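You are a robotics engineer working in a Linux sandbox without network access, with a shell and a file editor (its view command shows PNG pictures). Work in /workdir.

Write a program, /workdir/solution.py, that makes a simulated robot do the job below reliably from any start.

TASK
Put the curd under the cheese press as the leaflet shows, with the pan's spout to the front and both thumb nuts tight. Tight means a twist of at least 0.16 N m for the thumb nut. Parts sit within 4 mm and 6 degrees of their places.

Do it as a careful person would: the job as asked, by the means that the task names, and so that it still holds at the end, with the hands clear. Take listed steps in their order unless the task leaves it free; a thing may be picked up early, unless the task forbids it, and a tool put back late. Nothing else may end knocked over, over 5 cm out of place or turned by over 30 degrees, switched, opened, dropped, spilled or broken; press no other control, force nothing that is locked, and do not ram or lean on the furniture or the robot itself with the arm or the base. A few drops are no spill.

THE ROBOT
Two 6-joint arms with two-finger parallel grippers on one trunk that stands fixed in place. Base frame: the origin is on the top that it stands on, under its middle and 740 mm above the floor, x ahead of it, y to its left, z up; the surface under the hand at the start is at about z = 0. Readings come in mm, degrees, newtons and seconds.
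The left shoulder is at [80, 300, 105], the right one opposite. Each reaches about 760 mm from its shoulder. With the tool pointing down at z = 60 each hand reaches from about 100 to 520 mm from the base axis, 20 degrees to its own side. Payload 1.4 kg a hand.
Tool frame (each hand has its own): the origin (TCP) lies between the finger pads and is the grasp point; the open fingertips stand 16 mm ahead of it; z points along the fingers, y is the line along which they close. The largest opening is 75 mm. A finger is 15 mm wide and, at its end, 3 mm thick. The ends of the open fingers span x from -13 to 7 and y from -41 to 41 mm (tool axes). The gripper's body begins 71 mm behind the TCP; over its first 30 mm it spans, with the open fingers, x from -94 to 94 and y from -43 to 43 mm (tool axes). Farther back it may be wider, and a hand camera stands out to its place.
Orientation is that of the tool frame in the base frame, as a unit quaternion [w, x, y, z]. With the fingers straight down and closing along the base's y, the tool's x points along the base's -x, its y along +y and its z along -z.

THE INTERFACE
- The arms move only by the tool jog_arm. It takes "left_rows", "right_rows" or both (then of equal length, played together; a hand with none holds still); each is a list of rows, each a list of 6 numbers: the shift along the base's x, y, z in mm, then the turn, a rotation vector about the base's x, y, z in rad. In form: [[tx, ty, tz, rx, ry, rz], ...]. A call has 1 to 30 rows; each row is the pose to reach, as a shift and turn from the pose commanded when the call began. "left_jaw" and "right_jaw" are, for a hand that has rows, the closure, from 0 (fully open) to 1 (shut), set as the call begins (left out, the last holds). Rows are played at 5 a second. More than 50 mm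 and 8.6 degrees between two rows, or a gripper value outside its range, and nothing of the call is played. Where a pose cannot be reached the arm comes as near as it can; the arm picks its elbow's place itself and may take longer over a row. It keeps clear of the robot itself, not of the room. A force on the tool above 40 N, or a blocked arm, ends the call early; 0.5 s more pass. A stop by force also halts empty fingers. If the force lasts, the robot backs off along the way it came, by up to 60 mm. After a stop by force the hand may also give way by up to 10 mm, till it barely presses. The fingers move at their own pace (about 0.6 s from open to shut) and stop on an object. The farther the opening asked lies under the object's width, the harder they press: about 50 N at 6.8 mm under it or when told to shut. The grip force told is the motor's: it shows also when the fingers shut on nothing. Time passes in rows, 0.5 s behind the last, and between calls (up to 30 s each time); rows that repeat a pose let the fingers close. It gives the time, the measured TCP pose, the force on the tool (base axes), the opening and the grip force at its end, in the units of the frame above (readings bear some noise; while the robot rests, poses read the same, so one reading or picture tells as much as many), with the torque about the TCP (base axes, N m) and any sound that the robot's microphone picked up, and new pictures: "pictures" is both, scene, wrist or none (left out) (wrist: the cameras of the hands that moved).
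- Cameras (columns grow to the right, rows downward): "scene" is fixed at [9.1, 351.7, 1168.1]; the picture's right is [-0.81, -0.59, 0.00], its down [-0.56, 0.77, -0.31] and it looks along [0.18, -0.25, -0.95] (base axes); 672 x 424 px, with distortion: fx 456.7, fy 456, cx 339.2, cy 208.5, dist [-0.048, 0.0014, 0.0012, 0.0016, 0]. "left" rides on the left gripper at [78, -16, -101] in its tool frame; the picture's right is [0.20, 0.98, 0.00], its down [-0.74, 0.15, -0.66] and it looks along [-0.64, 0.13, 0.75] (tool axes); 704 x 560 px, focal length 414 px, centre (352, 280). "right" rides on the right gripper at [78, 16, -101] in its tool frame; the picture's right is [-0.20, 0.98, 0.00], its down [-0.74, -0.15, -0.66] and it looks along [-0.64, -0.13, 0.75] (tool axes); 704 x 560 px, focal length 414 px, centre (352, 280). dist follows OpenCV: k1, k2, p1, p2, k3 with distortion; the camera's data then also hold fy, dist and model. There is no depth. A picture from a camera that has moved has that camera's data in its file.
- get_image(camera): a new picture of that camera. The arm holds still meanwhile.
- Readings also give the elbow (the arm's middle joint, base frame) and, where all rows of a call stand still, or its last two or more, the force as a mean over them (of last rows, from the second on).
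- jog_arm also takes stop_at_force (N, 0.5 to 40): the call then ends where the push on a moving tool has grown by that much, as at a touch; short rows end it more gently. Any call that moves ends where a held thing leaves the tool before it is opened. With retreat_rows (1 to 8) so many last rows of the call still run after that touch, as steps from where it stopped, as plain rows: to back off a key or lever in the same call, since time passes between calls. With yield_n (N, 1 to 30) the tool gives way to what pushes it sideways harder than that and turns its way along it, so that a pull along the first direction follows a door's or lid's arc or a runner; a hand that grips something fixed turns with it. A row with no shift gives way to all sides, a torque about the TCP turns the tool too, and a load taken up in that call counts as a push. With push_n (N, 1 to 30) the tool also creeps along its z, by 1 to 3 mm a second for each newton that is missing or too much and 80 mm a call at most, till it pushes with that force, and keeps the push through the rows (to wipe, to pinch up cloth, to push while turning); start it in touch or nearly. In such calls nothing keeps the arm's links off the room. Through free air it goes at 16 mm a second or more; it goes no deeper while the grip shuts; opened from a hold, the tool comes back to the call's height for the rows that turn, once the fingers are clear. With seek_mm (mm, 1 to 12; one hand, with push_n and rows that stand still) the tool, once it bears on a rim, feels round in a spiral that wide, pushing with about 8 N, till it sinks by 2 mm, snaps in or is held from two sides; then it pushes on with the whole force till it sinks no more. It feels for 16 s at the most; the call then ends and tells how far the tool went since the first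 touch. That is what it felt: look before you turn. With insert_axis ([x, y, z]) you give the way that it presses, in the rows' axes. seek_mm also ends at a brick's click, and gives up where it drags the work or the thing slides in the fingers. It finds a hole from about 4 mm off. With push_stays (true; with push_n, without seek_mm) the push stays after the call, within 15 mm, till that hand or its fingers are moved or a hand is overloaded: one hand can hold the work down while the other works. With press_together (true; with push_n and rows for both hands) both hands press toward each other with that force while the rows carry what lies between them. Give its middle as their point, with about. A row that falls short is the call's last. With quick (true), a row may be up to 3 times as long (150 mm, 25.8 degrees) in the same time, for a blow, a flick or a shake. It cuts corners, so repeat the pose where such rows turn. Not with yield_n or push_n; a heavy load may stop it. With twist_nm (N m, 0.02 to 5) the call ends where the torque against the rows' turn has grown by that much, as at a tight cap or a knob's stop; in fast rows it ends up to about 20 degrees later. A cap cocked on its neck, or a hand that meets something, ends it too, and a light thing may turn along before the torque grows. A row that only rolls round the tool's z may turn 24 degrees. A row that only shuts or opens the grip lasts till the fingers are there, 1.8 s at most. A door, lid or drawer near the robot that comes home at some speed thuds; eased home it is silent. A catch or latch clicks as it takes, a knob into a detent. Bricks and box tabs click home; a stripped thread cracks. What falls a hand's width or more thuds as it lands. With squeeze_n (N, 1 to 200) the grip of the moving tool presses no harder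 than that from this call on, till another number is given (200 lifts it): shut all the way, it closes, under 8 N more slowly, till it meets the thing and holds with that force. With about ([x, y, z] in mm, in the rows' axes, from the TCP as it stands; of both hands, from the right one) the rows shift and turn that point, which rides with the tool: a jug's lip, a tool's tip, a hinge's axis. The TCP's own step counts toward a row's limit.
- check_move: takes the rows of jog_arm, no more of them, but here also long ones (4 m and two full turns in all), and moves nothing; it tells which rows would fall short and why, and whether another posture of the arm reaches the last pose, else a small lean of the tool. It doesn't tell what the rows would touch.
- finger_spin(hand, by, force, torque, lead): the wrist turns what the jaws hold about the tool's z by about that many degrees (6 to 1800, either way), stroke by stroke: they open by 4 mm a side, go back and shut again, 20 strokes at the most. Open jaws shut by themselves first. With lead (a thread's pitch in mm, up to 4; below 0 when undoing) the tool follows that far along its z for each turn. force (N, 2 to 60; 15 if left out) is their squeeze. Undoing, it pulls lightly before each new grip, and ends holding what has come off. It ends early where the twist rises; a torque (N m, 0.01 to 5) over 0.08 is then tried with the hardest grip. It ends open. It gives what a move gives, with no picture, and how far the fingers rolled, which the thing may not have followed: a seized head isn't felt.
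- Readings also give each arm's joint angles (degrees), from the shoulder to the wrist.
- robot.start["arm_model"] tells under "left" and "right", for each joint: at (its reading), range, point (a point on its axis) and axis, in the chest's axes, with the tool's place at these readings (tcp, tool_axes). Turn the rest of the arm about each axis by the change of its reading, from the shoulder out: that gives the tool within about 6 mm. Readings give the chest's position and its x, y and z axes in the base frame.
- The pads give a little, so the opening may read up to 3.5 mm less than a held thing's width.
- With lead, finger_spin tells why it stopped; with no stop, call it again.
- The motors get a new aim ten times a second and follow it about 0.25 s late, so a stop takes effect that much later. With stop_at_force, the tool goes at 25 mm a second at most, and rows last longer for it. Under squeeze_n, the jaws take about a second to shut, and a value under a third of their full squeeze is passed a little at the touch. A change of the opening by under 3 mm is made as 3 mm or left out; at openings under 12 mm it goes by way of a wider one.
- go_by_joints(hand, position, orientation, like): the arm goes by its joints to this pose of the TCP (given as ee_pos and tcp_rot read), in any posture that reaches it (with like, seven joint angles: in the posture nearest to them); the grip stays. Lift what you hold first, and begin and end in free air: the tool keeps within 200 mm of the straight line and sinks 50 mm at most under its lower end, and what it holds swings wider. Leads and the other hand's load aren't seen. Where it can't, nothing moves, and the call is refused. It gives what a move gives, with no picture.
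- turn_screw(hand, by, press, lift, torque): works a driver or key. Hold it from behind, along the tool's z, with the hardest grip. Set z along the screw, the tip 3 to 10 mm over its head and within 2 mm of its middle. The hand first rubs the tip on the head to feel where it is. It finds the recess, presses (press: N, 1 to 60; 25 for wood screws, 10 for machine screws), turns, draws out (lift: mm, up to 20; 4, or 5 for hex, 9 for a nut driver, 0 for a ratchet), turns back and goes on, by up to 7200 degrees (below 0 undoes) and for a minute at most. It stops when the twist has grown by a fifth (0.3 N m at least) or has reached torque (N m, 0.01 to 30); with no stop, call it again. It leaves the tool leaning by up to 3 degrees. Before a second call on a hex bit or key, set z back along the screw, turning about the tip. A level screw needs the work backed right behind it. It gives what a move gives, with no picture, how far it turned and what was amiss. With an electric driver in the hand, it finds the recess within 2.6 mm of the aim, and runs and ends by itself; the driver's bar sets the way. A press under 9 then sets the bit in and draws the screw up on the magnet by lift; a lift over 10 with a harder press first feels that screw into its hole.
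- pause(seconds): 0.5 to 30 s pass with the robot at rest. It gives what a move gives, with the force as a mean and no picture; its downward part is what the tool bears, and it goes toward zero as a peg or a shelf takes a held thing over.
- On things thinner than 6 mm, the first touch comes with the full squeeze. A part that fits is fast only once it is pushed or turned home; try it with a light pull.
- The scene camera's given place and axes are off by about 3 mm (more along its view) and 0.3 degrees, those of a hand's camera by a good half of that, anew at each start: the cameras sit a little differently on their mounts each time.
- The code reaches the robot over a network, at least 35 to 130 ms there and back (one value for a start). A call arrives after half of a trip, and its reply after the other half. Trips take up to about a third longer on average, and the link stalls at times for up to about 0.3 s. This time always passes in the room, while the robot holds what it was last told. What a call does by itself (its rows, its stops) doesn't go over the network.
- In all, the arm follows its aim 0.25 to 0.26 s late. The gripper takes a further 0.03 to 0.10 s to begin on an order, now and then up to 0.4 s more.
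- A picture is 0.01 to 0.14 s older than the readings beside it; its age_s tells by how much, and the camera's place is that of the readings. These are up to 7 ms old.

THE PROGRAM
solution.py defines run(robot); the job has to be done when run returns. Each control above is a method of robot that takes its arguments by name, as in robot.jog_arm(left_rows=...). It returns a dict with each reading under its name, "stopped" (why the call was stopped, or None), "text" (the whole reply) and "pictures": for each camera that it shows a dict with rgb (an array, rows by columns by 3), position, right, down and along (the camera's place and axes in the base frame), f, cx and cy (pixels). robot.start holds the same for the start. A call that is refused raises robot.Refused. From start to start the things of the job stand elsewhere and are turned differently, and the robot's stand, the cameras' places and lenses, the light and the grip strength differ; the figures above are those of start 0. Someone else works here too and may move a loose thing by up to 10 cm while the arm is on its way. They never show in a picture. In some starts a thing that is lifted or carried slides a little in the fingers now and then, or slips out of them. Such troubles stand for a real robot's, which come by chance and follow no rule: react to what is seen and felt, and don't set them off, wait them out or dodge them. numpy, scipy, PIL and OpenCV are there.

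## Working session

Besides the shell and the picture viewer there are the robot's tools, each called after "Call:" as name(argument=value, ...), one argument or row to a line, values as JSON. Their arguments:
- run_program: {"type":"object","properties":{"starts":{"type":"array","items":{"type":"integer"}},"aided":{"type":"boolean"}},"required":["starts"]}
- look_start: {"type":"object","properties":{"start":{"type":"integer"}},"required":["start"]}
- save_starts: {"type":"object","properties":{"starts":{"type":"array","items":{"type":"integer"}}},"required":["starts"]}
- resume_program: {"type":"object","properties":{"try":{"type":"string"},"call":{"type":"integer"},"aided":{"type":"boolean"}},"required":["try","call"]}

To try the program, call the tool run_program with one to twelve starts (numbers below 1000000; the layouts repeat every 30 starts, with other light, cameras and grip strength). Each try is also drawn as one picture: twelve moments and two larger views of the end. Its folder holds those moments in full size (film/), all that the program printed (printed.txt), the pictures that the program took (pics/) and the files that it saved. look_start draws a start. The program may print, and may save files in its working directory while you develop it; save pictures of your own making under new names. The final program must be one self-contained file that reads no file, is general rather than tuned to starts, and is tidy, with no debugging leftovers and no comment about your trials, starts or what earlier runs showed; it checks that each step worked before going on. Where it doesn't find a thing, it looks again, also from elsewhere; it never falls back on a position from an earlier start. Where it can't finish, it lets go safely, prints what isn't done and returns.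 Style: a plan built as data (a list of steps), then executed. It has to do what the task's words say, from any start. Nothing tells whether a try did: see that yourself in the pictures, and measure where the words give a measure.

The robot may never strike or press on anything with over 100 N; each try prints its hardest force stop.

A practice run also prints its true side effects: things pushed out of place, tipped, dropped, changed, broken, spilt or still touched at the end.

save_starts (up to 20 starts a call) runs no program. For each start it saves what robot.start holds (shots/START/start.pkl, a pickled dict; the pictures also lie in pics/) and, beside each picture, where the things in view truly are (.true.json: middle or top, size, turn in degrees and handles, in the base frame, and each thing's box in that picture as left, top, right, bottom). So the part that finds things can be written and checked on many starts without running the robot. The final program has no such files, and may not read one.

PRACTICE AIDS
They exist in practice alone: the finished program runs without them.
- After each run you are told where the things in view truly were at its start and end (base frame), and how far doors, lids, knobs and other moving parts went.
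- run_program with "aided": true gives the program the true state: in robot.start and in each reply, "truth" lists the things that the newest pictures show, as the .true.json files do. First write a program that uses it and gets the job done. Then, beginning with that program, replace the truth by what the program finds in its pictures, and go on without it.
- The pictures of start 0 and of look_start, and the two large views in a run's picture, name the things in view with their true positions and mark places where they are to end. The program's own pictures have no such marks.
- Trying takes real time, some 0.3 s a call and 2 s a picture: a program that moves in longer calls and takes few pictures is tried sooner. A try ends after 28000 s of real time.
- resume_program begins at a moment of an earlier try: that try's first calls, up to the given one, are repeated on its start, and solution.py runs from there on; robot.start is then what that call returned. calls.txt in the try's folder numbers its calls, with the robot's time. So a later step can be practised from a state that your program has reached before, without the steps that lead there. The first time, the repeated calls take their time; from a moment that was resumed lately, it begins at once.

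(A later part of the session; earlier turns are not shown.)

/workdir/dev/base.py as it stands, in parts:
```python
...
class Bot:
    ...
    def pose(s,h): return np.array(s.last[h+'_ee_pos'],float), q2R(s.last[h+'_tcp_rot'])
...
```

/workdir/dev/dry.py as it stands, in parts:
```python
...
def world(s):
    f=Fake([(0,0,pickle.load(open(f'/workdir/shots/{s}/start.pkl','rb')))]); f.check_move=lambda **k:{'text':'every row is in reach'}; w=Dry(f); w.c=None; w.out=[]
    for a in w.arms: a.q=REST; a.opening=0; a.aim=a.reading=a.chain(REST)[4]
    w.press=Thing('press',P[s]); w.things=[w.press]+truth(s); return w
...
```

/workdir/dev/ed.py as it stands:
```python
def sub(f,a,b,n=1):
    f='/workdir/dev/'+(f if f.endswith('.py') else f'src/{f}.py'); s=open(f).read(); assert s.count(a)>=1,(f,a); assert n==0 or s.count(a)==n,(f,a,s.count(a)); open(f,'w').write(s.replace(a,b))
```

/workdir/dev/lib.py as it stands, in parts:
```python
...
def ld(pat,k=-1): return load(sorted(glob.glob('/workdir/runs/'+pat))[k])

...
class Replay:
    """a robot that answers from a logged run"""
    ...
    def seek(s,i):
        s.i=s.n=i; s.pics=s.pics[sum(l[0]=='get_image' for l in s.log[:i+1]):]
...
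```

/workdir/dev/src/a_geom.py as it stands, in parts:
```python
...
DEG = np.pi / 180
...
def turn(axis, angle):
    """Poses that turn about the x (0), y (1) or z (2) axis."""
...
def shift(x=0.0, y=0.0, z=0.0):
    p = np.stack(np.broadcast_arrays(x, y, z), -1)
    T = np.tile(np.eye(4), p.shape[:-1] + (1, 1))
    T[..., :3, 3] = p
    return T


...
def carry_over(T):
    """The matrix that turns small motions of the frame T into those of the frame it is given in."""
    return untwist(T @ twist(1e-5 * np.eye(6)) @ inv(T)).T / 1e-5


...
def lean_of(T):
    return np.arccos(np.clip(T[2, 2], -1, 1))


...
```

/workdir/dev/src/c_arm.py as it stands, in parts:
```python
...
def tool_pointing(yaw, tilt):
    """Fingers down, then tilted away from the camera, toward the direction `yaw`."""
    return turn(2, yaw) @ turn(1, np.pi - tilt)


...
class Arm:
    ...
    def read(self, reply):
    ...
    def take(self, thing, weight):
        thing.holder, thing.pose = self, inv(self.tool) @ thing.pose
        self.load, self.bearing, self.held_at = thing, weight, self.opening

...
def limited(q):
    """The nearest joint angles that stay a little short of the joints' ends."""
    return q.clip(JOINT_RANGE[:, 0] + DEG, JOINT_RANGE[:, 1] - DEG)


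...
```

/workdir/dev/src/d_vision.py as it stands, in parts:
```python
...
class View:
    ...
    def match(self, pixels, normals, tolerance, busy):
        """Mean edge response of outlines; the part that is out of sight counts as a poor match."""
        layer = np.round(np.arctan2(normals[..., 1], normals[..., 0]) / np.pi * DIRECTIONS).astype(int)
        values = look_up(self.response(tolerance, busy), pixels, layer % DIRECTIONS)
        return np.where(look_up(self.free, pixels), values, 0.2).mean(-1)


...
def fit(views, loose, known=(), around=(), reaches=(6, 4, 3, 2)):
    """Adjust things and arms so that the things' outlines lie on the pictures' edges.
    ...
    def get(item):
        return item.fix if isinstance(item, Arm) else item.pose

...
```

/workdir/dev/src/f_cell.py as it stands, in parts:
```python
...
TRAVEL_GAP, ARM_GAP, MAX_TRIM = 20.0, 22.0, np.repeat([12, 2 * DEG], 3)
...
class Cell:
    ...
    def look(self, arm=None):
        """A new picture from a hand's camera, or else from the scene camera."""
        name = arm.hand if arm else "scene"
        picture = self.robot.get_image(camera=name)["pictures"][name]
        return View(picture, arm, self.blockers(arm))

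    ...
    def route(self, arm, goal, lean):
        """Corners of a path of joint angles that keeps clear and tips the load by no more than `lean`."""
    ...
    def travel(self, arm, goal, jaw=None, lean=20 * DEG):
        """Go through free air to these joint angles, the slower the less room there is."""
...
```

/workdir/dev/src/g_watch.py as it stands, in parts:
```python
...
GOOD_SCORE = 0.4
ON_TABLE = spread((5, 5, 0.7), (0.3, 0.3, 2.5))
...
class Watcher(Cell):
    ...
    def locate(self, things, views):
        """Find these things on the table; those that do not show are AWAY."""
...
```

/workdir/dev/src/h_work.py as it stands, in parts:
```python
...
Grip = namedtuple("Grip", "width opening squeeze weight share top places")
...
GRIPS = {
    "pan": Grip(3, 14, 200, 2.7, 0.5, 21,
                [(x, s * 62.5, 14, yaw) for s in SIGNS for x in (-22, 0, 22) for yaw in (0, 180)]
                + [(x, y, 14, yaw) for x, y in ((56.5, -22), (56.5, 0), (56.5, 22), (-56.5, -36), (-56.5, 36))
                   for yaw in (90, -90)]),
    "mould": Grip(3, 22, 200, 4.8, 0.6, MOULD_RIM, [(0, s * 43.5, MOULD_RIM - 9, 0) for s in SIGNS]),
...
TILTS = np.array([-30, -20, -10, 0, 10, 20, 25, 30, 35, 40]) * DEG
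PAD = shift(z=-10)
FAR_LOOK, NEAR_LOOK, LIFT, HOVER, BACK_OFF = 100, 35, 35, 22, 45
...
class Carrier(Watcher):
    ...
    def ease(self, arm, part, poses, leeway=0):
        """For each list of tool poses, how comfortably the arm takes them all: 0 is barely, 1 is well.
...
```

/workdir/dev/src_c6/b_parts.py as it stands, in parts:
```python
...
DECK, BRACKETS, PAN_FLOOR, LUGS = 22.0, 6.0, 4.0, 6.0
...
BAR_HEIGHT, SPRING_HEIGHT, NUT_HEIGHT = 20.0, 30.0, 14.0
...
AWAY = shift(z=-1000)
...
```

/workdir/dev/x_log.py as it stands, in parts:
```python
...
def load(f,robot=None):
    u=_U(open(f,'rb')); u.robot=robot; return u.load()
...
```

View /workdir/dev/v.png

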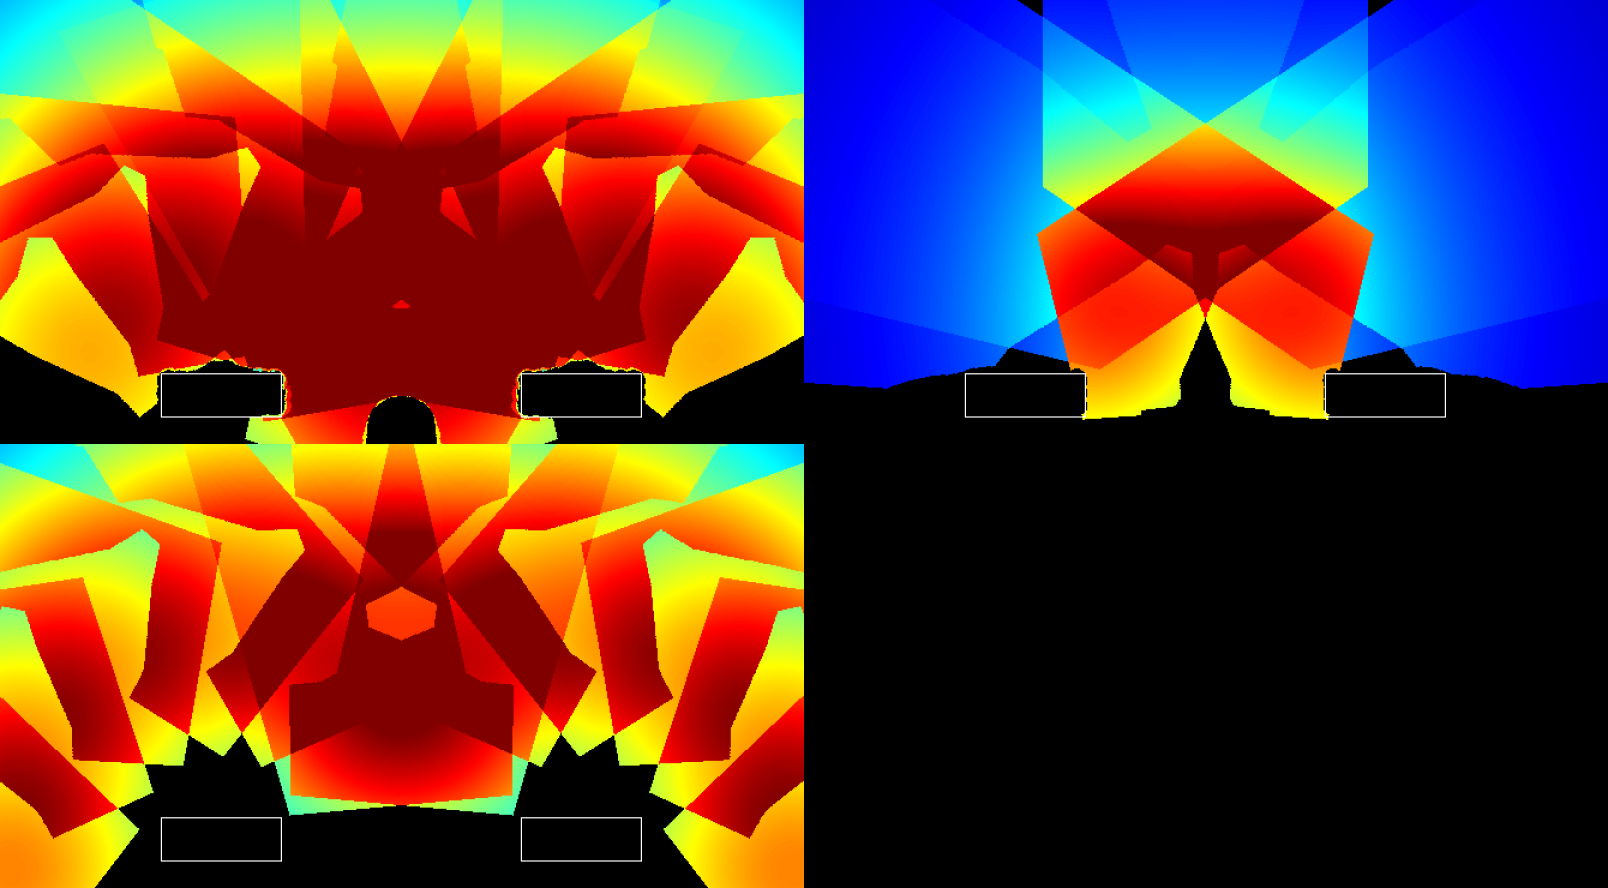

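```bash
cd /workdir/dev; cat > /tmp/e.py <<'EOF'
from ed import sub
sub('b_parts','''AWAY = shift(z=-1000)
''','''AWAY = shift(z=-1000)
LYING = shift(-SPRING_HEIGHT / 2, 0, 8.3) @ turn(1, np.pi / 2)
END_FOR_END = shift(z=SPRING_HEIGHT) @ turn(1, np.pi)
''')
sub('b_parts','''    def outline(self, eye, step):
        """Points and directions''','''    def own_axes(self, covariance):
        """A covariance of the thing's pose, given in the base's axes, in its own."""
        axes = np.kron(np.eye(2), self.world[:3, :3])
        return axes.T @ covariance @ axes

    def outline(self, eye, step):
        """Points and directions''')
sub('g_watch','''class Watcher(Cell):''','''def stances(kind):
    """The ways of resting on a spot that look much alike from above."""
    if kind == "spring":
        return np.array([np.eye(4), *turn(2, np.arange(0, 180, 12) * DEG) @ LYING])
    return turn(2, np.arange(4 if kind == "pan" else 1) * np.pi / 2)


class Watcher(Cell):''')
sub('g_watch','''                for thing.pose in pose @ turn(2, np.arange(4 if thing.kind == "pan" else 1) * np.pi / 2):
                    shares, _ = fit([v for v in views if v.arm], {thing: (ON_TABLE, thing.pose)}, [], self.things)
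                    fits.append((shares[thing], thing.pose))
''','''                for thing.pose in pose @ stances(thing.kind):
                    loose = {thing: (thing.own_axes(ON_TABLE), thing.pose)}
                    fits.append((fit([v for v in views if v.arm], loose, [], self.things)[0][thing], thing.pose))
''')
sub('g_watch','t.world[2, 3] < 10]','t.world[2, 3] < DECK - 4]')
sub('g_watch','''        """Refine a thing's pose within a covariance. Returns the share of its outline that was found."""
        expected = thing.pose
''','''        """Refine a thing's pose within a covariance. Returns the share of its outline that was found."""
        expected, doubt = thing.pose, thing.own_axes(doubt)
''')
sub('h_work','carry_over(inv(part.pose) @ arm.tool)','carry_over(shift(*-part.pose[:3, 3]) @ arm.tool)')
sub('h_work','''    return (places[:, None] @ tool_pointing(0, TILTS) @ PAD).reshape(-1, 4, 4)
''','''    usual = (places[:, None] @ tool_pointing(0, TILTS) @ PAD).reshape(-1, 4, 4)
    return np.array([*usual, RIGHTING_GRASP]) if kind == "spring" else usual
''')
sub('h_work','''FAR_LOOK, NEAR_LOOK''','''# A grasp that takes up a spring which has fallen over, and can stand it upright again.
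RIGHTING_GRASP = shift(z=24) @ tool_pointing(0, 50 * DEG) @ PAD
FAR_LOOK, NEAR_LOOK''')
sub('h_work','''        return self.ease(arm, part, poses, (0, 1, 3, 5, 2))''','''        level = abs(tools[..., 2, 1]) < 0.1
        return np.where(level, self.ease(arm, part, poses, (0, 1, 3, 5, 2)), -5)''')
sub('h_work','''                picking = self.pick_ease''','''                if part.kind == "spring":
                    options = np.concatenate([options, END_FOR_END @ options], 1)
                picking = self.pick_ease''')
sub('h_work','''        arm.take(part, grip.weight)
''','''        if grasp[2, 2] > 0:
            part.pose = part.pose @ END_FOR_END
        arm.take(part, grip.weight)
''')
sub('h_work','''            part.pose = AWAY
            raise
''','''            part.pose = AWAY
            arm.stalls.append((arm.q, 60))
            raise
''')
sub('f_cell','''    def route(self, arm, goal, lean):
        """Corners of a path of joint angles that keeps clear and tips the load by no more than `lean`."""
''','''    def route(self, arm, goal):
        """Corners of a path of joint angles that keeps clear and tips the load but little."""
''')
sub('f_cell','100 * (leans - lean))','100 * (leans - lean_of(arm.load.world) - MAX_TIP))')
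sub('f_cell','def travel(self, arm, goal, jaw=None, lean=20 * DEG):','def travel(self, arm, goal, jaw=None):')
sub('f_cell','limited(goal), lean)','limited(goal))')
sub('f_cell','''TRAVEL_GAP, ARM_GAP, MAX_TRIM = 20.0, 22.0, np.repeat([12, 2 * DEG], 3)
''','''TRAVEL_GAP, ARM_GAP = 20.0, 22.0
MAX_TIP, MAX_TRIM = 18 * DEG, np.repeat([12, 2 * DEG], 3)
''')
EOF
PYTHONPATH=. python /tmp/e.py; grep -a -n -E "STEP|Trouble|found spring|LOST" ../runs/033_start49/printed.txt | cut -c1-130 | head -50; python - <<'EOF'
import glob,re,numpy as np,collections
S=collections.defaultdict(list)
for f in glob.glob('/workdir/runs/03[235]*/printed.txt'):
    if 'start49' in f: continue
    for l in open(f,errors='ignore'):
        if l.startswith('   pick'): kind=l.split()[1]; n=0
        if l.startswith('   look'): n+=1; S[kind,'look%d'%n].append(float(l.split()[1]))
        if l.startswith('   hold'): S[kind,'hold'].append(max(map(float,re.findall(r'\[([^\]]*)\]',l)[0].split())))
        if l.startswith('   found spring'): S['spring','found'].append(float(l.split()[3]))
for k in sorted(S):
    v=np.array(S[k]); v=np.sort(v[v>0.25]); print(k,len(v),v[:9].round(2),np.median(v).round(2))
EOF
```

```text
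1:STEP find the press and its parts 0 0 0 0
10:   found spring 0.7 0.92 [ 258.46 -510.23   -0.09    0.  ]
11:   found spring 0.6 0.93 [ 420.36 -143.68   -0.11    0.  ]
12:STEP set the pan on the base, its spout to the front 0 86 41 56
18:   LOST [296.52 121.56  37.12  -0.41] time: 115.0 54
19:Trouble while trying to set the pan on the base, its spout to the front: the pan has slipped out of the fingers.
27:   found spring 0.7 1.0 [ 257.87 -511.32   -0.     -0.  ]
28:   found spring 0.66 0.98 [ 420.14 -143.45   -0.03    0.  ]
29:STEP set the pan on the base, its spout to the front 1 176 87 72
46:Trouble while trying to set the pan on the base, its spout to the front: the pan does not sit in its place.
52:   found spring 0.72 1.0 [ 259.1  -510.23   -0.05   -0.  ]
53:   found spring 0.65 0.96 [ 420.83 -143.07   -0.01    0.  ]
54:STEP set the pan on the base, its spout to the front 2 398 175 94
75:STEP stand the mould with the curd in the pan 0 535 236 106
79:Trouble while trying to stand the mould with the curd in the pan: the mould is not where it was.
85:   found spring 0.71 1.0 [ 258.61 -510.63   -0.04   -0.  ]
86:   found spring 0.65 1.0 [ 420.48 -143.34   -0.      0.  ]
87:STEP stand the mould with the curd in the pan 1 596 272 118
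94:   LOST [ 181.8  -538.13   72.47    0.52] time: 632.3 284
95:Trouble while trying to stand the mould with the curd in the pan: the mould has slipped out of the fingers.
101:   found spring 0.65 0.98 [ 421.15 -143.46   -0.04    0.  ]
102:   found spring 0.48 0.46 [ 334.21 -377.92   -0.     -0.  ]
103:STEP stand the mould with the curd in the pan 2 681 312 131
117:STEP lay the follower on the curd 0 787 353 138
124:   LOST [ 411.97 -275.05   92.38    0.02] time: 808.5 366
125:Trouble while trying to lay the follower on the curd: the follower has slipped out of the fingers.
130:   found spring 0.63 0.93 [ 420.3  -143.29   -0.01    0.  ]
131:   found spring 0.46 0.55 [ 344.46 -383.53    0.      0.  ]
132:STEP lay the follower on the curd 1 864 395 150
149:STEP slide the cross bar down the rods 0 971 438 160
166:STEP put the right spring on 0 1071 505 168
170:Trouble while trying to put the right spring on: the spring is not where it was.
173:   found spring 0.6 0.97 [ 420.61 -143.32    0.03    0.  ]
174:   found spring 0.51 0.64 [ 333.81 -378.6     0.     -0.  ]
175:STEP put the right spring on 1 1134 541 172
213:Trouble while trying to put the right spring on: the spring does not sit in its place.
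216:   found spring 0.63 0.93 [ 420.58 -143.17    0.      0.  ]
217:STEP put the right spring on 2 1371 655 193
233:STEP put the left spring on 0 1467 699 199
237:Trouble while trying to put the left spring on: the spring is not where it was.
240:STEP put the left spring on 1 1527 735 201
243:Trouble while trying to put the left spring on: the spring is not where it was.
246:STEP put the left spring on 2 1583 766 203
249:Trouble while trying to put the left spring on: the spring is not where it was.
252:STEP put the left spring on 3 1639 797 206
255:Trouble while trying to put the left spring on: the spring is not where it was.
258:STEP put the left spring on 4 1694 828 208
261:Trouble while trying to put the left spring on: the spring is not where it was.
264:STEP put the left spring on 5 1750 859 211
267:Trouble while trying to put the left spring on: the spring is not where it was.
('bar', 'hold') 30 [0.98 1.01 1.01 1.01 1.02 1.02 1.03 1.03 1.03] 1.05
('bar', 'look1') 23 [0.98 1.   1.   1.   1.   1.   1.   1.   1.  ] 1.0
('bar', 'look2') 21 [0.86 0.93 0.93 0.94 0.98 1.   1.   1.   1.  ] 1.0
('bar', 'look3') 21 [0.86 0.87 0.88 0.9  0.9  0.91 0.94 0.94 0.94] 0.97
('bar', 'look4') 6 [0.94 0.96 0.98 0.99 1.   1.  ] 0.98
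('bar', 'look5') 6 [0.93 0.95 0.97 0.98 1.   1.  ] 0.98
('follower', 'hold') 24 [0.81 0.81 0.84 0.86 0.87 0.87 0.87 0.87 0.88] 0.88
('follower', 'look1') 18 [0.75 0.83 0.84 0.84 0.85 0.85 0.86 0.86 0.87] 0.88
('follower', 'look2') 18 [0.72 0.75 0.77 0.86 0.87 0.87 0.87 0.88 0.88] 0.88
('follower', 'look3') 18 [0.71 0.71 0.71 0.72 0.73 0.74 0.75 0.75 0.76] 0.78
('follower', 'look4') 6 [0.8  0.81 0.81 0.81 0.81 0.83] 0.81
('follower', 'look5') 6 [0.73 0.78 0.81 0.82 0.82 0.82] 0.82
('follower', 'look6') 1 [0.73] 0.73
('mould', 'hold') 24 [0.86 0.89 0.9  0.92 0.93 0.94 0.96 0.97 0.97] 0.99
('mould', 'look1') 19 [0.82 0.85 0.86 0.87 0.89 0.92 0.92 0.92 0.96] 0.97
('mould', 'look2') 19 [0.81 0.82 0.83 0.85 0.87 0.88 0.88 0.9  0.91] 0.91
('mould', 'look3') 19 [0.76 0.81 0.81 0.81 0.82 0.87 0.87 0.87 0.9 ] 0.9
('mould', 'look4') 6 [0.8  0.83 0.9  0.9  0.93 0.94] 0.9
('mould', 'look5') 6 [0.88 0.88 0.88 0.89 0.9  0.91] 0.88
('nut', 'hold') 36 [0.97 0.99 0.99 0.99 0.99 1.   1.01 1.01 1.02] 1.03
('nut', 'look1') 34 [0.48 0.49 0.49 0.5  0.5  0.52 0.72 0.77 0.77] 0.86
('nut', 'look2') 28 [0.7  0.72 0.81 0.83 0.84 0.85 0.86 0.87 0.87] 0.89
('nut', 'look3') 25 [0.84 0.9  0.91 0.92 0.92 0.93 0.93 0.93 0.95] 0.96
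('nut', 'look4') 7 [0.89 0.93 0.93 0.94 0.95 0.97 0.98] 0.94
('nut', 'look5') 7 [0.9  0.91 0.92 0.93 0.96 0.98 0.99] 0.93
('pan', 'hold') 27 [0.67 0.75 0.77 0.8  0.82 0.82 0.83 0.83 0.85] 0.88
('pan', 'look1') 22 [0.75 0.78 0.79 0.8  0.8  0.8  0.8  0.81 0.83] 0.86
('pan', 'look2') 21 [0.75 0.76 0.78 0.79 0.79 0.79 0.8  0.8  0.8 ] 0.83
('pan', 'look3') 21 [0.57 0.64 0.66 0.66 0.66 0.67 0.67 0.74 0.74] 0.75
('pan', 'look4') 8 [0.63 0.64 0.67 0.75 0.78 0.78 0.89 0.9 ] 0.76
('pan', 'look5') 8 [0.73 0.73 0.74 0.75 0.82 0.82 0.86 0.88] 0.78
('spring', 'found') 81 [0.28 0.31 0.42 0.42 0.44 0.46 0.5  0.54 0.54] 0.9
('spring', 'hold') 59 [0.51 0.53 0.55 0.6  0.61 0.62 0.63 0.64 0.64] 0.79
('spring', 'look1') 55 [0.61 0.61 0.63 0.64 0.66 0.68 0.7  0.73 0.75] 0.84
('spring', 'look2') 42 [0.52 0.57 0.57 0.6  0.61 0.62 0.67 0.69 0.71] 0.83
('spring', 'look3') 32 [0.61 0.63 0.63 0.65 0.65 0.65 0.69 0.7  0.74] 0.79
('spring', 'look4') 10 [0.53 0.59 0.65 0.66 0.68 0.72 0.78 0.89 0.93] 0.7
('spring', 'look5') 9 [0.41 0.41 0.6  0.62 0.64 0.79 0.86 0.89 0.95] 0.64
('spring', 'look6') 1 [0.55] 0.55
('spring', 'look7') 1 [0.7] 0.7
```

```bash
cd /workdir/dev; cat >> lib.py <<'EOF'
def views_before(run,call,count=13):
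    """the builder at a checkpoint and the last pictures before it"""
    w=ld(f'{run}/ck{call:04d}*'); r=Replay(run); w.robot=r; V=[]
    idx=[i for i,l in enumerate(r.log[:call+1]) if l[0]=='get_image'][-count:]; pics=list(r.pics)
    for i in idx:
        r.pics=list(pics); r.seek(i-1); o=[l for l in r.log[:i] if l[0] in('jog_arm','start')][-1][2]
        for a in w.arms: a.read(o)
        V.append(w.look({a.hand:a for a in w.arms}.get(r.log[i][1]['camera'])))
    return w,V
EOF
cat > t69.py <<'EOF'
from lib import *
for run,call,n in (('033_start49',312,13),('033_start49',395,13),('033_start49',541,13),('035_start43',41,17),('035_start39',41,17),('035_start46',41,17),('035_start44',41,17),('035_start48',41,17),('035_start40',41,17)):
    if call==41: call=int(os.path.basename(sorted(glob.glob(f'/workdir/runs/{run}/ck*step1*'))[0])[2:6])
    w,V=views_before(run,call,n); t0=time.time(); print(run,call)
    w.locate([t for t in w.things if t.kind=='spring'],V); print(time.time()-t0)
EOF
python t69.py
```

```text
033_start49 312
      turns [0.98 0.31 0.32 0.31 0.32 0.37 0.37 0.38 0.31 0.4  0.45 0.45 0.54 0.49 0.48 0.43]
   found spring 0.65 0.98 [ 421.15 -143.46   -0.04    0.  ]
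      turns [0.46 0.62 0.51 0.49 0.42 0.34 0.28 0.32 0.26 0.3  0.42 0.51 0.65 0.8  0.91 0.77]
   found spring 0.48 0.91 [ 352.82 -387.45    8.28    2.72]
4.986937999725342
033_start49 395
      turns [0.93 0.39 0.28 0.42 0.43 0.39 0.4  0.37 0.3  0.33 0.35 0.47 0.47 0.43 0.46 0.39]
   found spring 0.63 0.93 [ 420.3  -143.29   -0.01    0.  ]
      turns [0.55 0.65 0.64 0.51 0.27 0.24 0.27 0.27 0.34 0.46 0.5  0.49 0.64 0.81 0.93 0.77]
   found spring 0.46 0.93 [ 353.33 -387.76    8.25    2.72]
4.890172243118286
033_start49 541
      turns [0.97 0.38 0.3  0.34 0.38 0.4  0.4  0.36 0.34 0.41 0.42 0.52 0.58 0.55 0.45 0.4 ]
   found spring 0.6 0.97 [ 420.61 -143.32    0.03    0.  ]
      turns [0.64 0.58 0.45 0.39 0.38 0.36 0.32 0.3  0.27 0.27 0.38 0.45 0.68 0.82 0.92 0.76]
   found spring 0.51 0.92 [ 353.51 -387.81    8.28    2.72]
5.663066387176514
035_start43 41
      turns [0.92 0.3  0.3  0.32 0.31 0.31 0.3  0.28 0.27 0.31 0.35 0.37 0.38 0.31 0.33 0.34]
   found spring 0.68 0.92 [119.06 -46.42  -0.    -0.  ]
      turns [0.9  0.44 0.33 0.35 0.35 0.12 0.04 0.06 0.11 0.13 0.6  0.56 0.53 0.54 0.5  0.5 ]
   found spring 0.5 0.9 [  95.54 -410.96   -0.01   -0.  ]
7.490168571472168
035_start39 41
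      turns [0.9  0.34 0.39 0.44 0.28 0.34 0.36 0.38 0.45 0.5  0.51 0.48 0.44 0.36 0.29 0.3 ]
   found spring 0.64 0.9 [ 368.49 -267.22   -0.05    0.  ]
      turns [0.81 0.41 0.34 0.37 0.38 0.3  0.36 0.42 0.51 0.53 0.52 0.48 0.45 0.47 0.42 0.41]
   found spring 0.6 0.81 [ 202.56 -364.02   -0.05   -0.  ]
7.571712970733643
035_start46 41
      turns [0.89 0.39 0.43 0.44 0.38 0.37 0.37 0.46 0.5  0.53 0.47 0.44 0.46 0.43 0.43 0.35]
   found spring 0.73 0.89 [ 213.33 -381.23   -0.08   -0.  ]
      turns [0.93 0.36 0.37 0.33 0.35 0.33 0.35 0.29 0.38 0.48 0.49 0.44 0.42 0.45 0.45 0.42]
   found spring 0.65 0.93 [ 164.76 -155.41   -0.08   -0.  ]
6.700998067855835
035_start44 41
      turns [0.99 0.33 0.29 0.3  0.36 0.32 0.32 0.29 0.28 0.41 0.45 0.62 0.62 0.51 0.26 0.34]
   found spring 0.62 0.99 [ 412.07 -205.95   -0.06    0.  ]
      turns [0.91 0.39 0.44 0.46 0.42 0.39 0.39 0.36 0.38 0.33 0.65 0.66 0.54 0.37 0.38 0.39]
   found spring 0.62 0.91 [ 391.42 -370.4    -0.06    0.  ]
6.6765336990356445
035_start48 41
      turns [0.96 0.44 0.36 0.31 0.33 0.32 0.32 0.37 0.35 0.38 0.38 0.36 0.35 0.36 0.38 0.4 ]
   found spring 0.68 0.96 [ 137.   -183.83   -0.05   -0.  ]
      turns [0.93 0.43 0.42 0.39 0.43 0.42 0.28 0.32 0.44 0.64 0.6  0.51 0.44 0.41 0.44 0.43]
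   found spring 0.64 0.93 [ 255.13 -339.22   -0.01    0.  ]
6.4909820556640625
035_start40 41
      turns [0.62 0.43 0.43 0.46 0.44 0.33 0.27 0.24 0.28 0.26 0.35 0.38 0.36 0.36 0.39 0.35]
   found spring 0.6 0.62 [ 398.11 -420.4    -0.03    0.  ]
      turns [0.88 0.25 0.29 0.32 0.31 0.33 0.33 0.32 0.38 0.43 0.4  0.37 0.34 0.29 0.29 0.24]
   found spring 0.58 0.88 [ 140.9  -236.47   -0.1    -0.  ]
6.863688230514526
```

```bash
cd /workdir/dev; python - <<'EOF'
import glob,re,numpy as np,collections
S=collections.defaultdict(list)
for f in glob.glob('/workdir/runs/03[235]*/printed.txt'):
    step=''
    for l in open(f,errors='ignore'):
        if l.startswith('STEP'): step=l
        m=re.match(r"   (sits|align) (\{.*?\})",l)
        if m:
            k=[x for x in ('spring','nut','follower','bar','mould','pan') if x in step][0]
            if 'lay the follower' in step: k='follower'
            d=eval(m[2]); S[k,m[1]].append(d.get(k[:3],-1))
for k in sorted(S):
    v=np.sort(S[k]); print(k,len(v),v[:22].round(2),np.median(v).round(2))
EOF
```

```text
('bar', 'align') 38 [0.81 0.91 0.91 0.91 0.92 0.92 0.92 0.93 0.93 0.93 0.93 0.93 0.94 0.94
 0.94 0.94 0.95 0.95 0.95 0.95 0.95 0.95] 0.95
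('bar', 'sits') 18 [0.83 0.84 0.9  0.92 0.92 0.94 0.94 0.95 0.95 0.96 0.96 0.97 0.97 0.97
 0.98 0.98 0.99 0.99] 0.96
('follower', 'align') 36 [0.72 0.72 0.72 0.72 0.73 0.73 0.74 0.74 0.75 0.77 0.77 0.78 0.79 0.79
 0.79 0.79 0.79 0.8  0.8  0.81 0.81 0.82] 0.8
('follower', 'sits') 19 [0.75 0.76 0.77 0.77 0.77 0.78 0.78 0.78 0.79 0.79 0.8  0.8  0.8  0.81
 0.81 0.82 0.82 0.83 0.84] 0.79
('mould', 'align') 38 [0.79 0.8  0.8  0.81 0.82 0.82 0.82 0.83 0.83 0.83 0.84 0.84 0.84 0.84
 0.85 0.85 0.85 0.85 0.86 0.86 0.86 0.86] 0.86
('mould', 'sits') 19 [0.81 0.82 0.84 0.84 0.85 0.85 0.85 0.86 0.86 0.87 0.88 0.88 0.89 0.89
 0.92 0.92 0.93 0.93 0.94] 0.87
('nut', 'align') 53 [0.73 0.75 0.75 0.76 0.79 0.8  0.8  0.8  0.82 0.82 0.82 0.83 0.83 0.83
 0.85 0.86 0.87 0.87 0.88 0.88 0.88 0.88] 0.9
('nut', 'sits') 96 [0.8  0.84 0.85 0.85 0.86 0.86 0.87 0.87 0.88 0.88 0.88 0.88 0.88 0.89
 0.89 0.89 0.89 0.89 0.89 0.89 0.89 0.9 ] 0.91
('pan', 'align') 52 [0.62 0.69 0.74 0.75 0.76 0.76 0.76 0.77 0.77 0.78 0.78 0.78 0.79 0.8
 0.81 0.81 0.82 0.82 0.82 0.82 0.82 0.82] 0.83
('pan', 'sits') 21 [0.74 0.76 0.77 0.77 0.79 0.79 0.8  0.8  0.81 0.83 0.83 0.83 0.84 0.84
 0.84 0.85 0.86 0.86 0.87 0.87 0.9 ] 0.83
('spring', 'align') 94 [0.15 0.2  0.21 0.23 0.25 0.26 0.26 0.26 0.27 0.27 0.28 0.3  0.3  0.3
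 0.31 0.31 0.32 0.32 0.33 0.34 0.34 0.34] 0.52
('spring', 'sits') 53 [0.12 0.14 0.16 0.17 0.19 0.2  0.2  0.21 0.21 0.22 0.22 0.26 0.26 0.3
 0.31 0.31 0.32 0.35 0.36 0.36 0.49 0.59] 0.69
```

```bash
cd /workdir/dev; cat > /tmp/e.py <<'EOF'
from ed import sub
sub('g_watch','if score > GOOD_SCORE:','if score > GOOD_SCORE or share > GOOD_SHARE:')
sub('g_watch','GOOD_SCORE = 0.4','GOOD_SCORE, GOOD_SHARE = 0.4, 0.75')
sub('h_work','Grip(18, 34, 15, 0.1, 0.4,','Grip(18, 34, 15, 0.1, 0.45,')
sub('i_build','shares[part] < 0.8 * GRIPS','shares[part] < 0.75 * GRIPS')
EOF
PYTHONPATH=. python /tmp/e.py; python - <<'EOF'
import glob,re
for f in sorted(glob.glob('/workdir/runs/03[35]*/printed.txt')):
    step=''; out=[]
    for l in open(f,errors='ignore'):
        if l.startswith('STEP'):
            step=l
            if 'spring' in step: out.append('|')
        if 'spring' in step:
            m=re.match(r"   align (\{.*?\})",l)
            if m: out.append(str(eval(m[1])['spr']))
            if 'wiggled' in l: out.append('W')
            if 'over' in l: out.append('o')
            if l.startswith('Trouble'): out.append('T')
    if out: print(f.split('/')[3],' '.join(out))
EOF
```

```text
033_start43 | 0.28 0.4 0.54 o | T | T | T | T | T | T
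033_start45 | 0.61 0.61 o | 0.65 0.71 o
033_start47 | 0.64 o W W W W | 0.6 0.54 o
033_start49 | T | 0.33 0.36 o W 0.3 0.34 o W 0.35 o W 0.32 0.38 0.37 o W W T | 0.59 0.6 o | T | T | T | T | T | T
033_start50 | 0.56 0.52 0.54 o | 0.43 0.53 o W W W
033_start51 | 0.55 0.62 0.6 o | 0.47 0.62 0.66 o
033_start52 | 0.62 o | 0.61 0.63 o
035_start39 | 0.55 0.59 0.61 o | T | T | T | T | T | T
035_start40 | 0.63 0.54 o | 0.67 o W 0.7 0.71 o W
035_start43 | 0.27 0.26 0.25 o W 0.38 0.32 0.36 o W W W | T | 0.21 0.15 0.2 o W 0.26 0.23 0.27 o W 0.26 0.3 0.34 o W W W W
035_start44 | 0.43 0.57 0.54 o | 0.73 0.78 0.78 o W
035_start46 | 0.3 0.31 0.5 o W | T | 0.44 0.49 o
035_start48 | 0.36 0.59 0.6 o | 0.39 0.54 0.63 o
```

```bash
cd /workdir/dev; ls ../runs/035_start43/dbg0[2-6]*{align,hold}* | xargs -n1 basename | tr '\n' ' '; grep -a -A42 "STEP put the left spring on 1" ../runs/035_start43/printed.txt | cut -c1-60,95-220 | sed -e 's/array//g' | head -44
```

```text
dbg0232hold.jpg dbg0235hold.jpg dbg0239align.jpg dbg0240hold.jpg dbg0243align.jpg dbg0244hold.jpg dbg0247align.jpg dbg0248hold.jpg dbg0257align.jpg dbg0260align.jpg dbg0261hold.jpg dbg0264align.jpg dbg0567hold.jpg dbg0570hold.jpg dbg0575align.jpg dbg0576hold.jpg dbg0579align.jpg dbg0580hold.jpg dbg0583align.jpg dbg0584hold.jpg dbg0598align.jpg dbg0599hold.jpg dbg0604align.jpg dbg0605hold.jpg dbg0608align.jpg dbg0609hold.jpg dbg0621align.jpg dbg0622hold.jpg dbg0625align.jpg dbg0626hold.jpg dbg0629align.jpg STEP put the left spring on 1 678 555 103
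   pick spring right 0.8 tilt 30 [-1.29  4.83 25.66] [ 195.9
   look 0.85 [-2.05  5.71 -0.16 -0.01 -0.01  0.  ]
   look 0.79 [-0.96  0.52 -0.3  -0.01 -0.01  0.  ]
   look 0.65 [-0.67  0.9  -0.73 -0.   -0.03  0.  ]
   grip 17.1 [ 0.11  1.04  0.15 -0.22 -0.27  0.16] [0.6 0.1 
   hold [0.72 0.74] [ 0.44 -0.03  3.11  0.35 -0.04 -0.  ]
   hold [0.73 0.68] [ 0.31 -0.17  0.15  0.07  0.04  0.  ]
   align {'mou': 0.83, 'bar': 0.9, 'fol': 0.79, 'pan': 0.77,-1.24  4.1   0.04 -0.15  0.06] [([-2.76, -0.36, -2.76]), ([-1.78, -0.44,  0.39])]
   hold [0.85 0.74] [ 0.39  0.18  0.03 -0.01  0.06  0.  ]
   align {'mou': 0.8, 'bar': 0.9, 'fol': 0.9, 'pan': 0.74, '.15 -0.56 -0.03 -0.13  0.06] [([-2.78, -0.56, -2.73]), ([-1.97, -0.34,  0.54])]
   hold [0.55 0.43] [-0.22  0.05 -0.12 -0.   -0.06 -0.  ]
   align {'mou': 0.81, 'bar': 0.9, 'fol': 0.92, 'pan': 0.75,.07  0.06 -0.01  0.03 -0.  ] [([-2.77, -0.68, -2.79]), ([-1.89, -0.25,  0.52])]
   hold [0.53 0.65] [ 0.46  0.48  1.06 -0.48  0.38 -0.  ]
      over [ 0.21 -0.75  4.71 -0.08  0.05  0.15] [ 0.  -1.5 
      down [ 0.31 -1.42  3.97 -1.35  0.04  0.01] [-0.2 -1.5 
      wiggled [ 0.33 -6.29  2.48 -2.51 -0.02 -0.11] [-0.4 -0
   align {'mou': 0.81, 'bar': 0.89, 'fol': 0.92, 'pan': 0.72 0.25 -0.14  0.01 -0.01  0.1 ] [([-3.03,  0.37, -2.83]), ([-1.76, -0.37,  0.52])]
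   hold [0.79 0.71] [ 0.54 -0.04  0.01 -0.   -0.01  0.  ]
   align {'mou': 0.83, 'bar': 0.91, 'fol': 0.92, 'pan': 0.75 -0.05 -0.16  0.05 -0.02 -0.02] [([-3.18,  1.3 , -2.59]), ([-1.66, -0.75,  0.46])]
   hold [0.79 0.77] [-0.03  0.01  0.05 -0.01 -0.03  0.  ]
   align {'mou': 0.81, 'bar': 0.91, 'fol': 0.88, 'pan': 0.73 -0.07  0.2  -0.09  0.01 -0.01] [([-3.21,  1.11, -2.82]), ([-1.61, -0.84,  0.48])]
   hold [0.82 0.81] [ 0.1   0.13  0.23 -0.05 -0.   -0.  ]
      over [ 0.05  0.39  4.24 -0.16  0.01  0.23] [-0.2 -1.  
      down [ 0.5   0.47  3.62 -1.55  0.01 -0.02] [-0.1 -1.2 
      wiggled [ 0.96 -6.67  2.01 -2.95 -0.27  0.06] [-0.2 -1
   align {'mou': 0.82, 'bar': 0.9, 'fol': 0.92, 'pan': 0.73,0.09 -0.22  0.03  0.01 -0.01] [([-2.99,  0.55, -2.93]), ([-1.62, -0.87,  0.4 ])]
   hold [0.66 0.61] [ 0.01 -0.1  -0.05  0.01  0.01  0.  ]
   align {'mou': 0.77, 'bar': 0.9, 'fol': 0.92, 'pan': 0.72,0.55 -0.42  0.04  0.03 -0.05] [([-2.97, -0.02, -2.88]), ([-1.59, -0.76,  0.33])]
   hold [0.73 0.65] [ 0.08 -0.15  0.07  0.03  0.03  0.  ]
   align {'mou': 0.74, 'bar': 0.9, 'fol': 0.9, 'pan': 0.72, 0.71 -0.83  0.11  0.    0.02] [([-2.84, -0.43, -2.72]), ([-1.53, -0.74,  0.3 ])]
      over [-0.16  0.42  2.39  0.06  0.02 -0.06] [ 0.6  0.1 
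      down [ 0.48  1.62 -7.69  0.05  0.06  0.1 ] [ 0.4  0.8 
      down [ 0.78  1.76 27.61 -1.81  0.21  0.11] [ 0.4 -0.8 
      wiggled [ 0.05  2.23 26.15 -1.34  0.4   0.12] [-1.  -2
      down [ 0.25  2.1  24.84 -1.99  0.43  0.2 ] [-1.8 -2.5 
      wiggled [-0.01  3.03 23.17 -1.01  0.26  0.11] [-0.5 -0
      down [-0.05  3.12 21.37 -1.65  0.3   0.19] [ 0.1 -0.6 
      wiggled [-0.71  3.79 18.21 -0.69  0.37  0.03] [-0.9 -2
      down [-0.1   4.21 12.12 -0.96  0.36  0.08] [ 1.3 -2.  
      wiggled [-0.42  4.59  2.37  0.34  0.3  -0.09] [ 0.1 -0
      play [3.65 0.74]
   sits {'mou': 0.77, 'bar': 0.83, 'fol': 0.92, 'pan': 0.74,  -2.98   0.52   0.28   1.85 150.17]
```

```bash
cd /workdir/dev; ls; ls src; wc -l src/*; ls ../runs
```

```text
Ms.pkl
Ms2.pkl
base.py
build.py
crops.pkl
dry.py
ed.py
hard.pkl
kin.py
lean.py
lib.py
m0.png
m1.png
m2.png
m3.png
m4.png
mont.py
moves.py
plan.sh
press.pkl
press30.pkl
rep.sh
shape.py
sight.pkl
sight0.pkl
springviews.pkl
src
src_c3
src_c5
src_c6
survey.py
t1.py
t10.py
t11.py
t12.py
t13.py
t14.py
t15.py
t16.py
t17.py
t18.py
t19.py
t2.py
t20.py
t21.py
t22.py
t23.py
t24.py
t25.py
t26.py
t27.py
t28.py
t29.py
t3.py
t30.py
t31.py
t32.py
t33.py
t34.py
t35.py
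t36.py
t37.py
t38.py
t39.py
t4.py
t40.py
t41.py
t42.py
t43.py
t44.py
t45.py
t46.py
t47.py
t48.py
t49.py
t5.py
t50.py
t51.py
t52.py
t53.py
t54.py
t55.py
t56.py
t57.py
t58.py
t59.py
t6.py
t60.py
t61.py
t62.py
t63.py
t64.py
t65.py
t66.py
t67.py
t68.py
t69.py
t7.py
t8.py
t9.py
v.png
v2.png
vis0.py
vis1.py
x_exp.py
x_log.py
x_photo.py
x_run.py
x_survey.py
a_geom.py
b_parts.py
c_arm.py
d_vision.py
e_find.py
f_cell.py
g_watch.py
h_work.py
i_build.py
  237 src/a_geom.py
  126 src/b_parts.py
  186 src/c_arm.py
  236 src/d_vision.py
  168 src/e_find.py
  204 src/f_cell.py
  138 src/g_watch.py
  278 src/h_work.py
  349 src/i_build.py
 1922 total
010_start0
010_start1
010_start2
010_start3
010_start4
010_start5
010_start6
010_start7
010_start8
010_start9
032_start37
032_start38
032_start39
032_start40
032_start41
032_start43
033_start39
033_start40
033_start43
033_start44
033_start45
033_start46
033_start47
033_start48
033_start49
033_start50
033_start51
033_start52
034_start43
035_start39
035_start40
035_start43
035_start44
035_start46
035_start48
```

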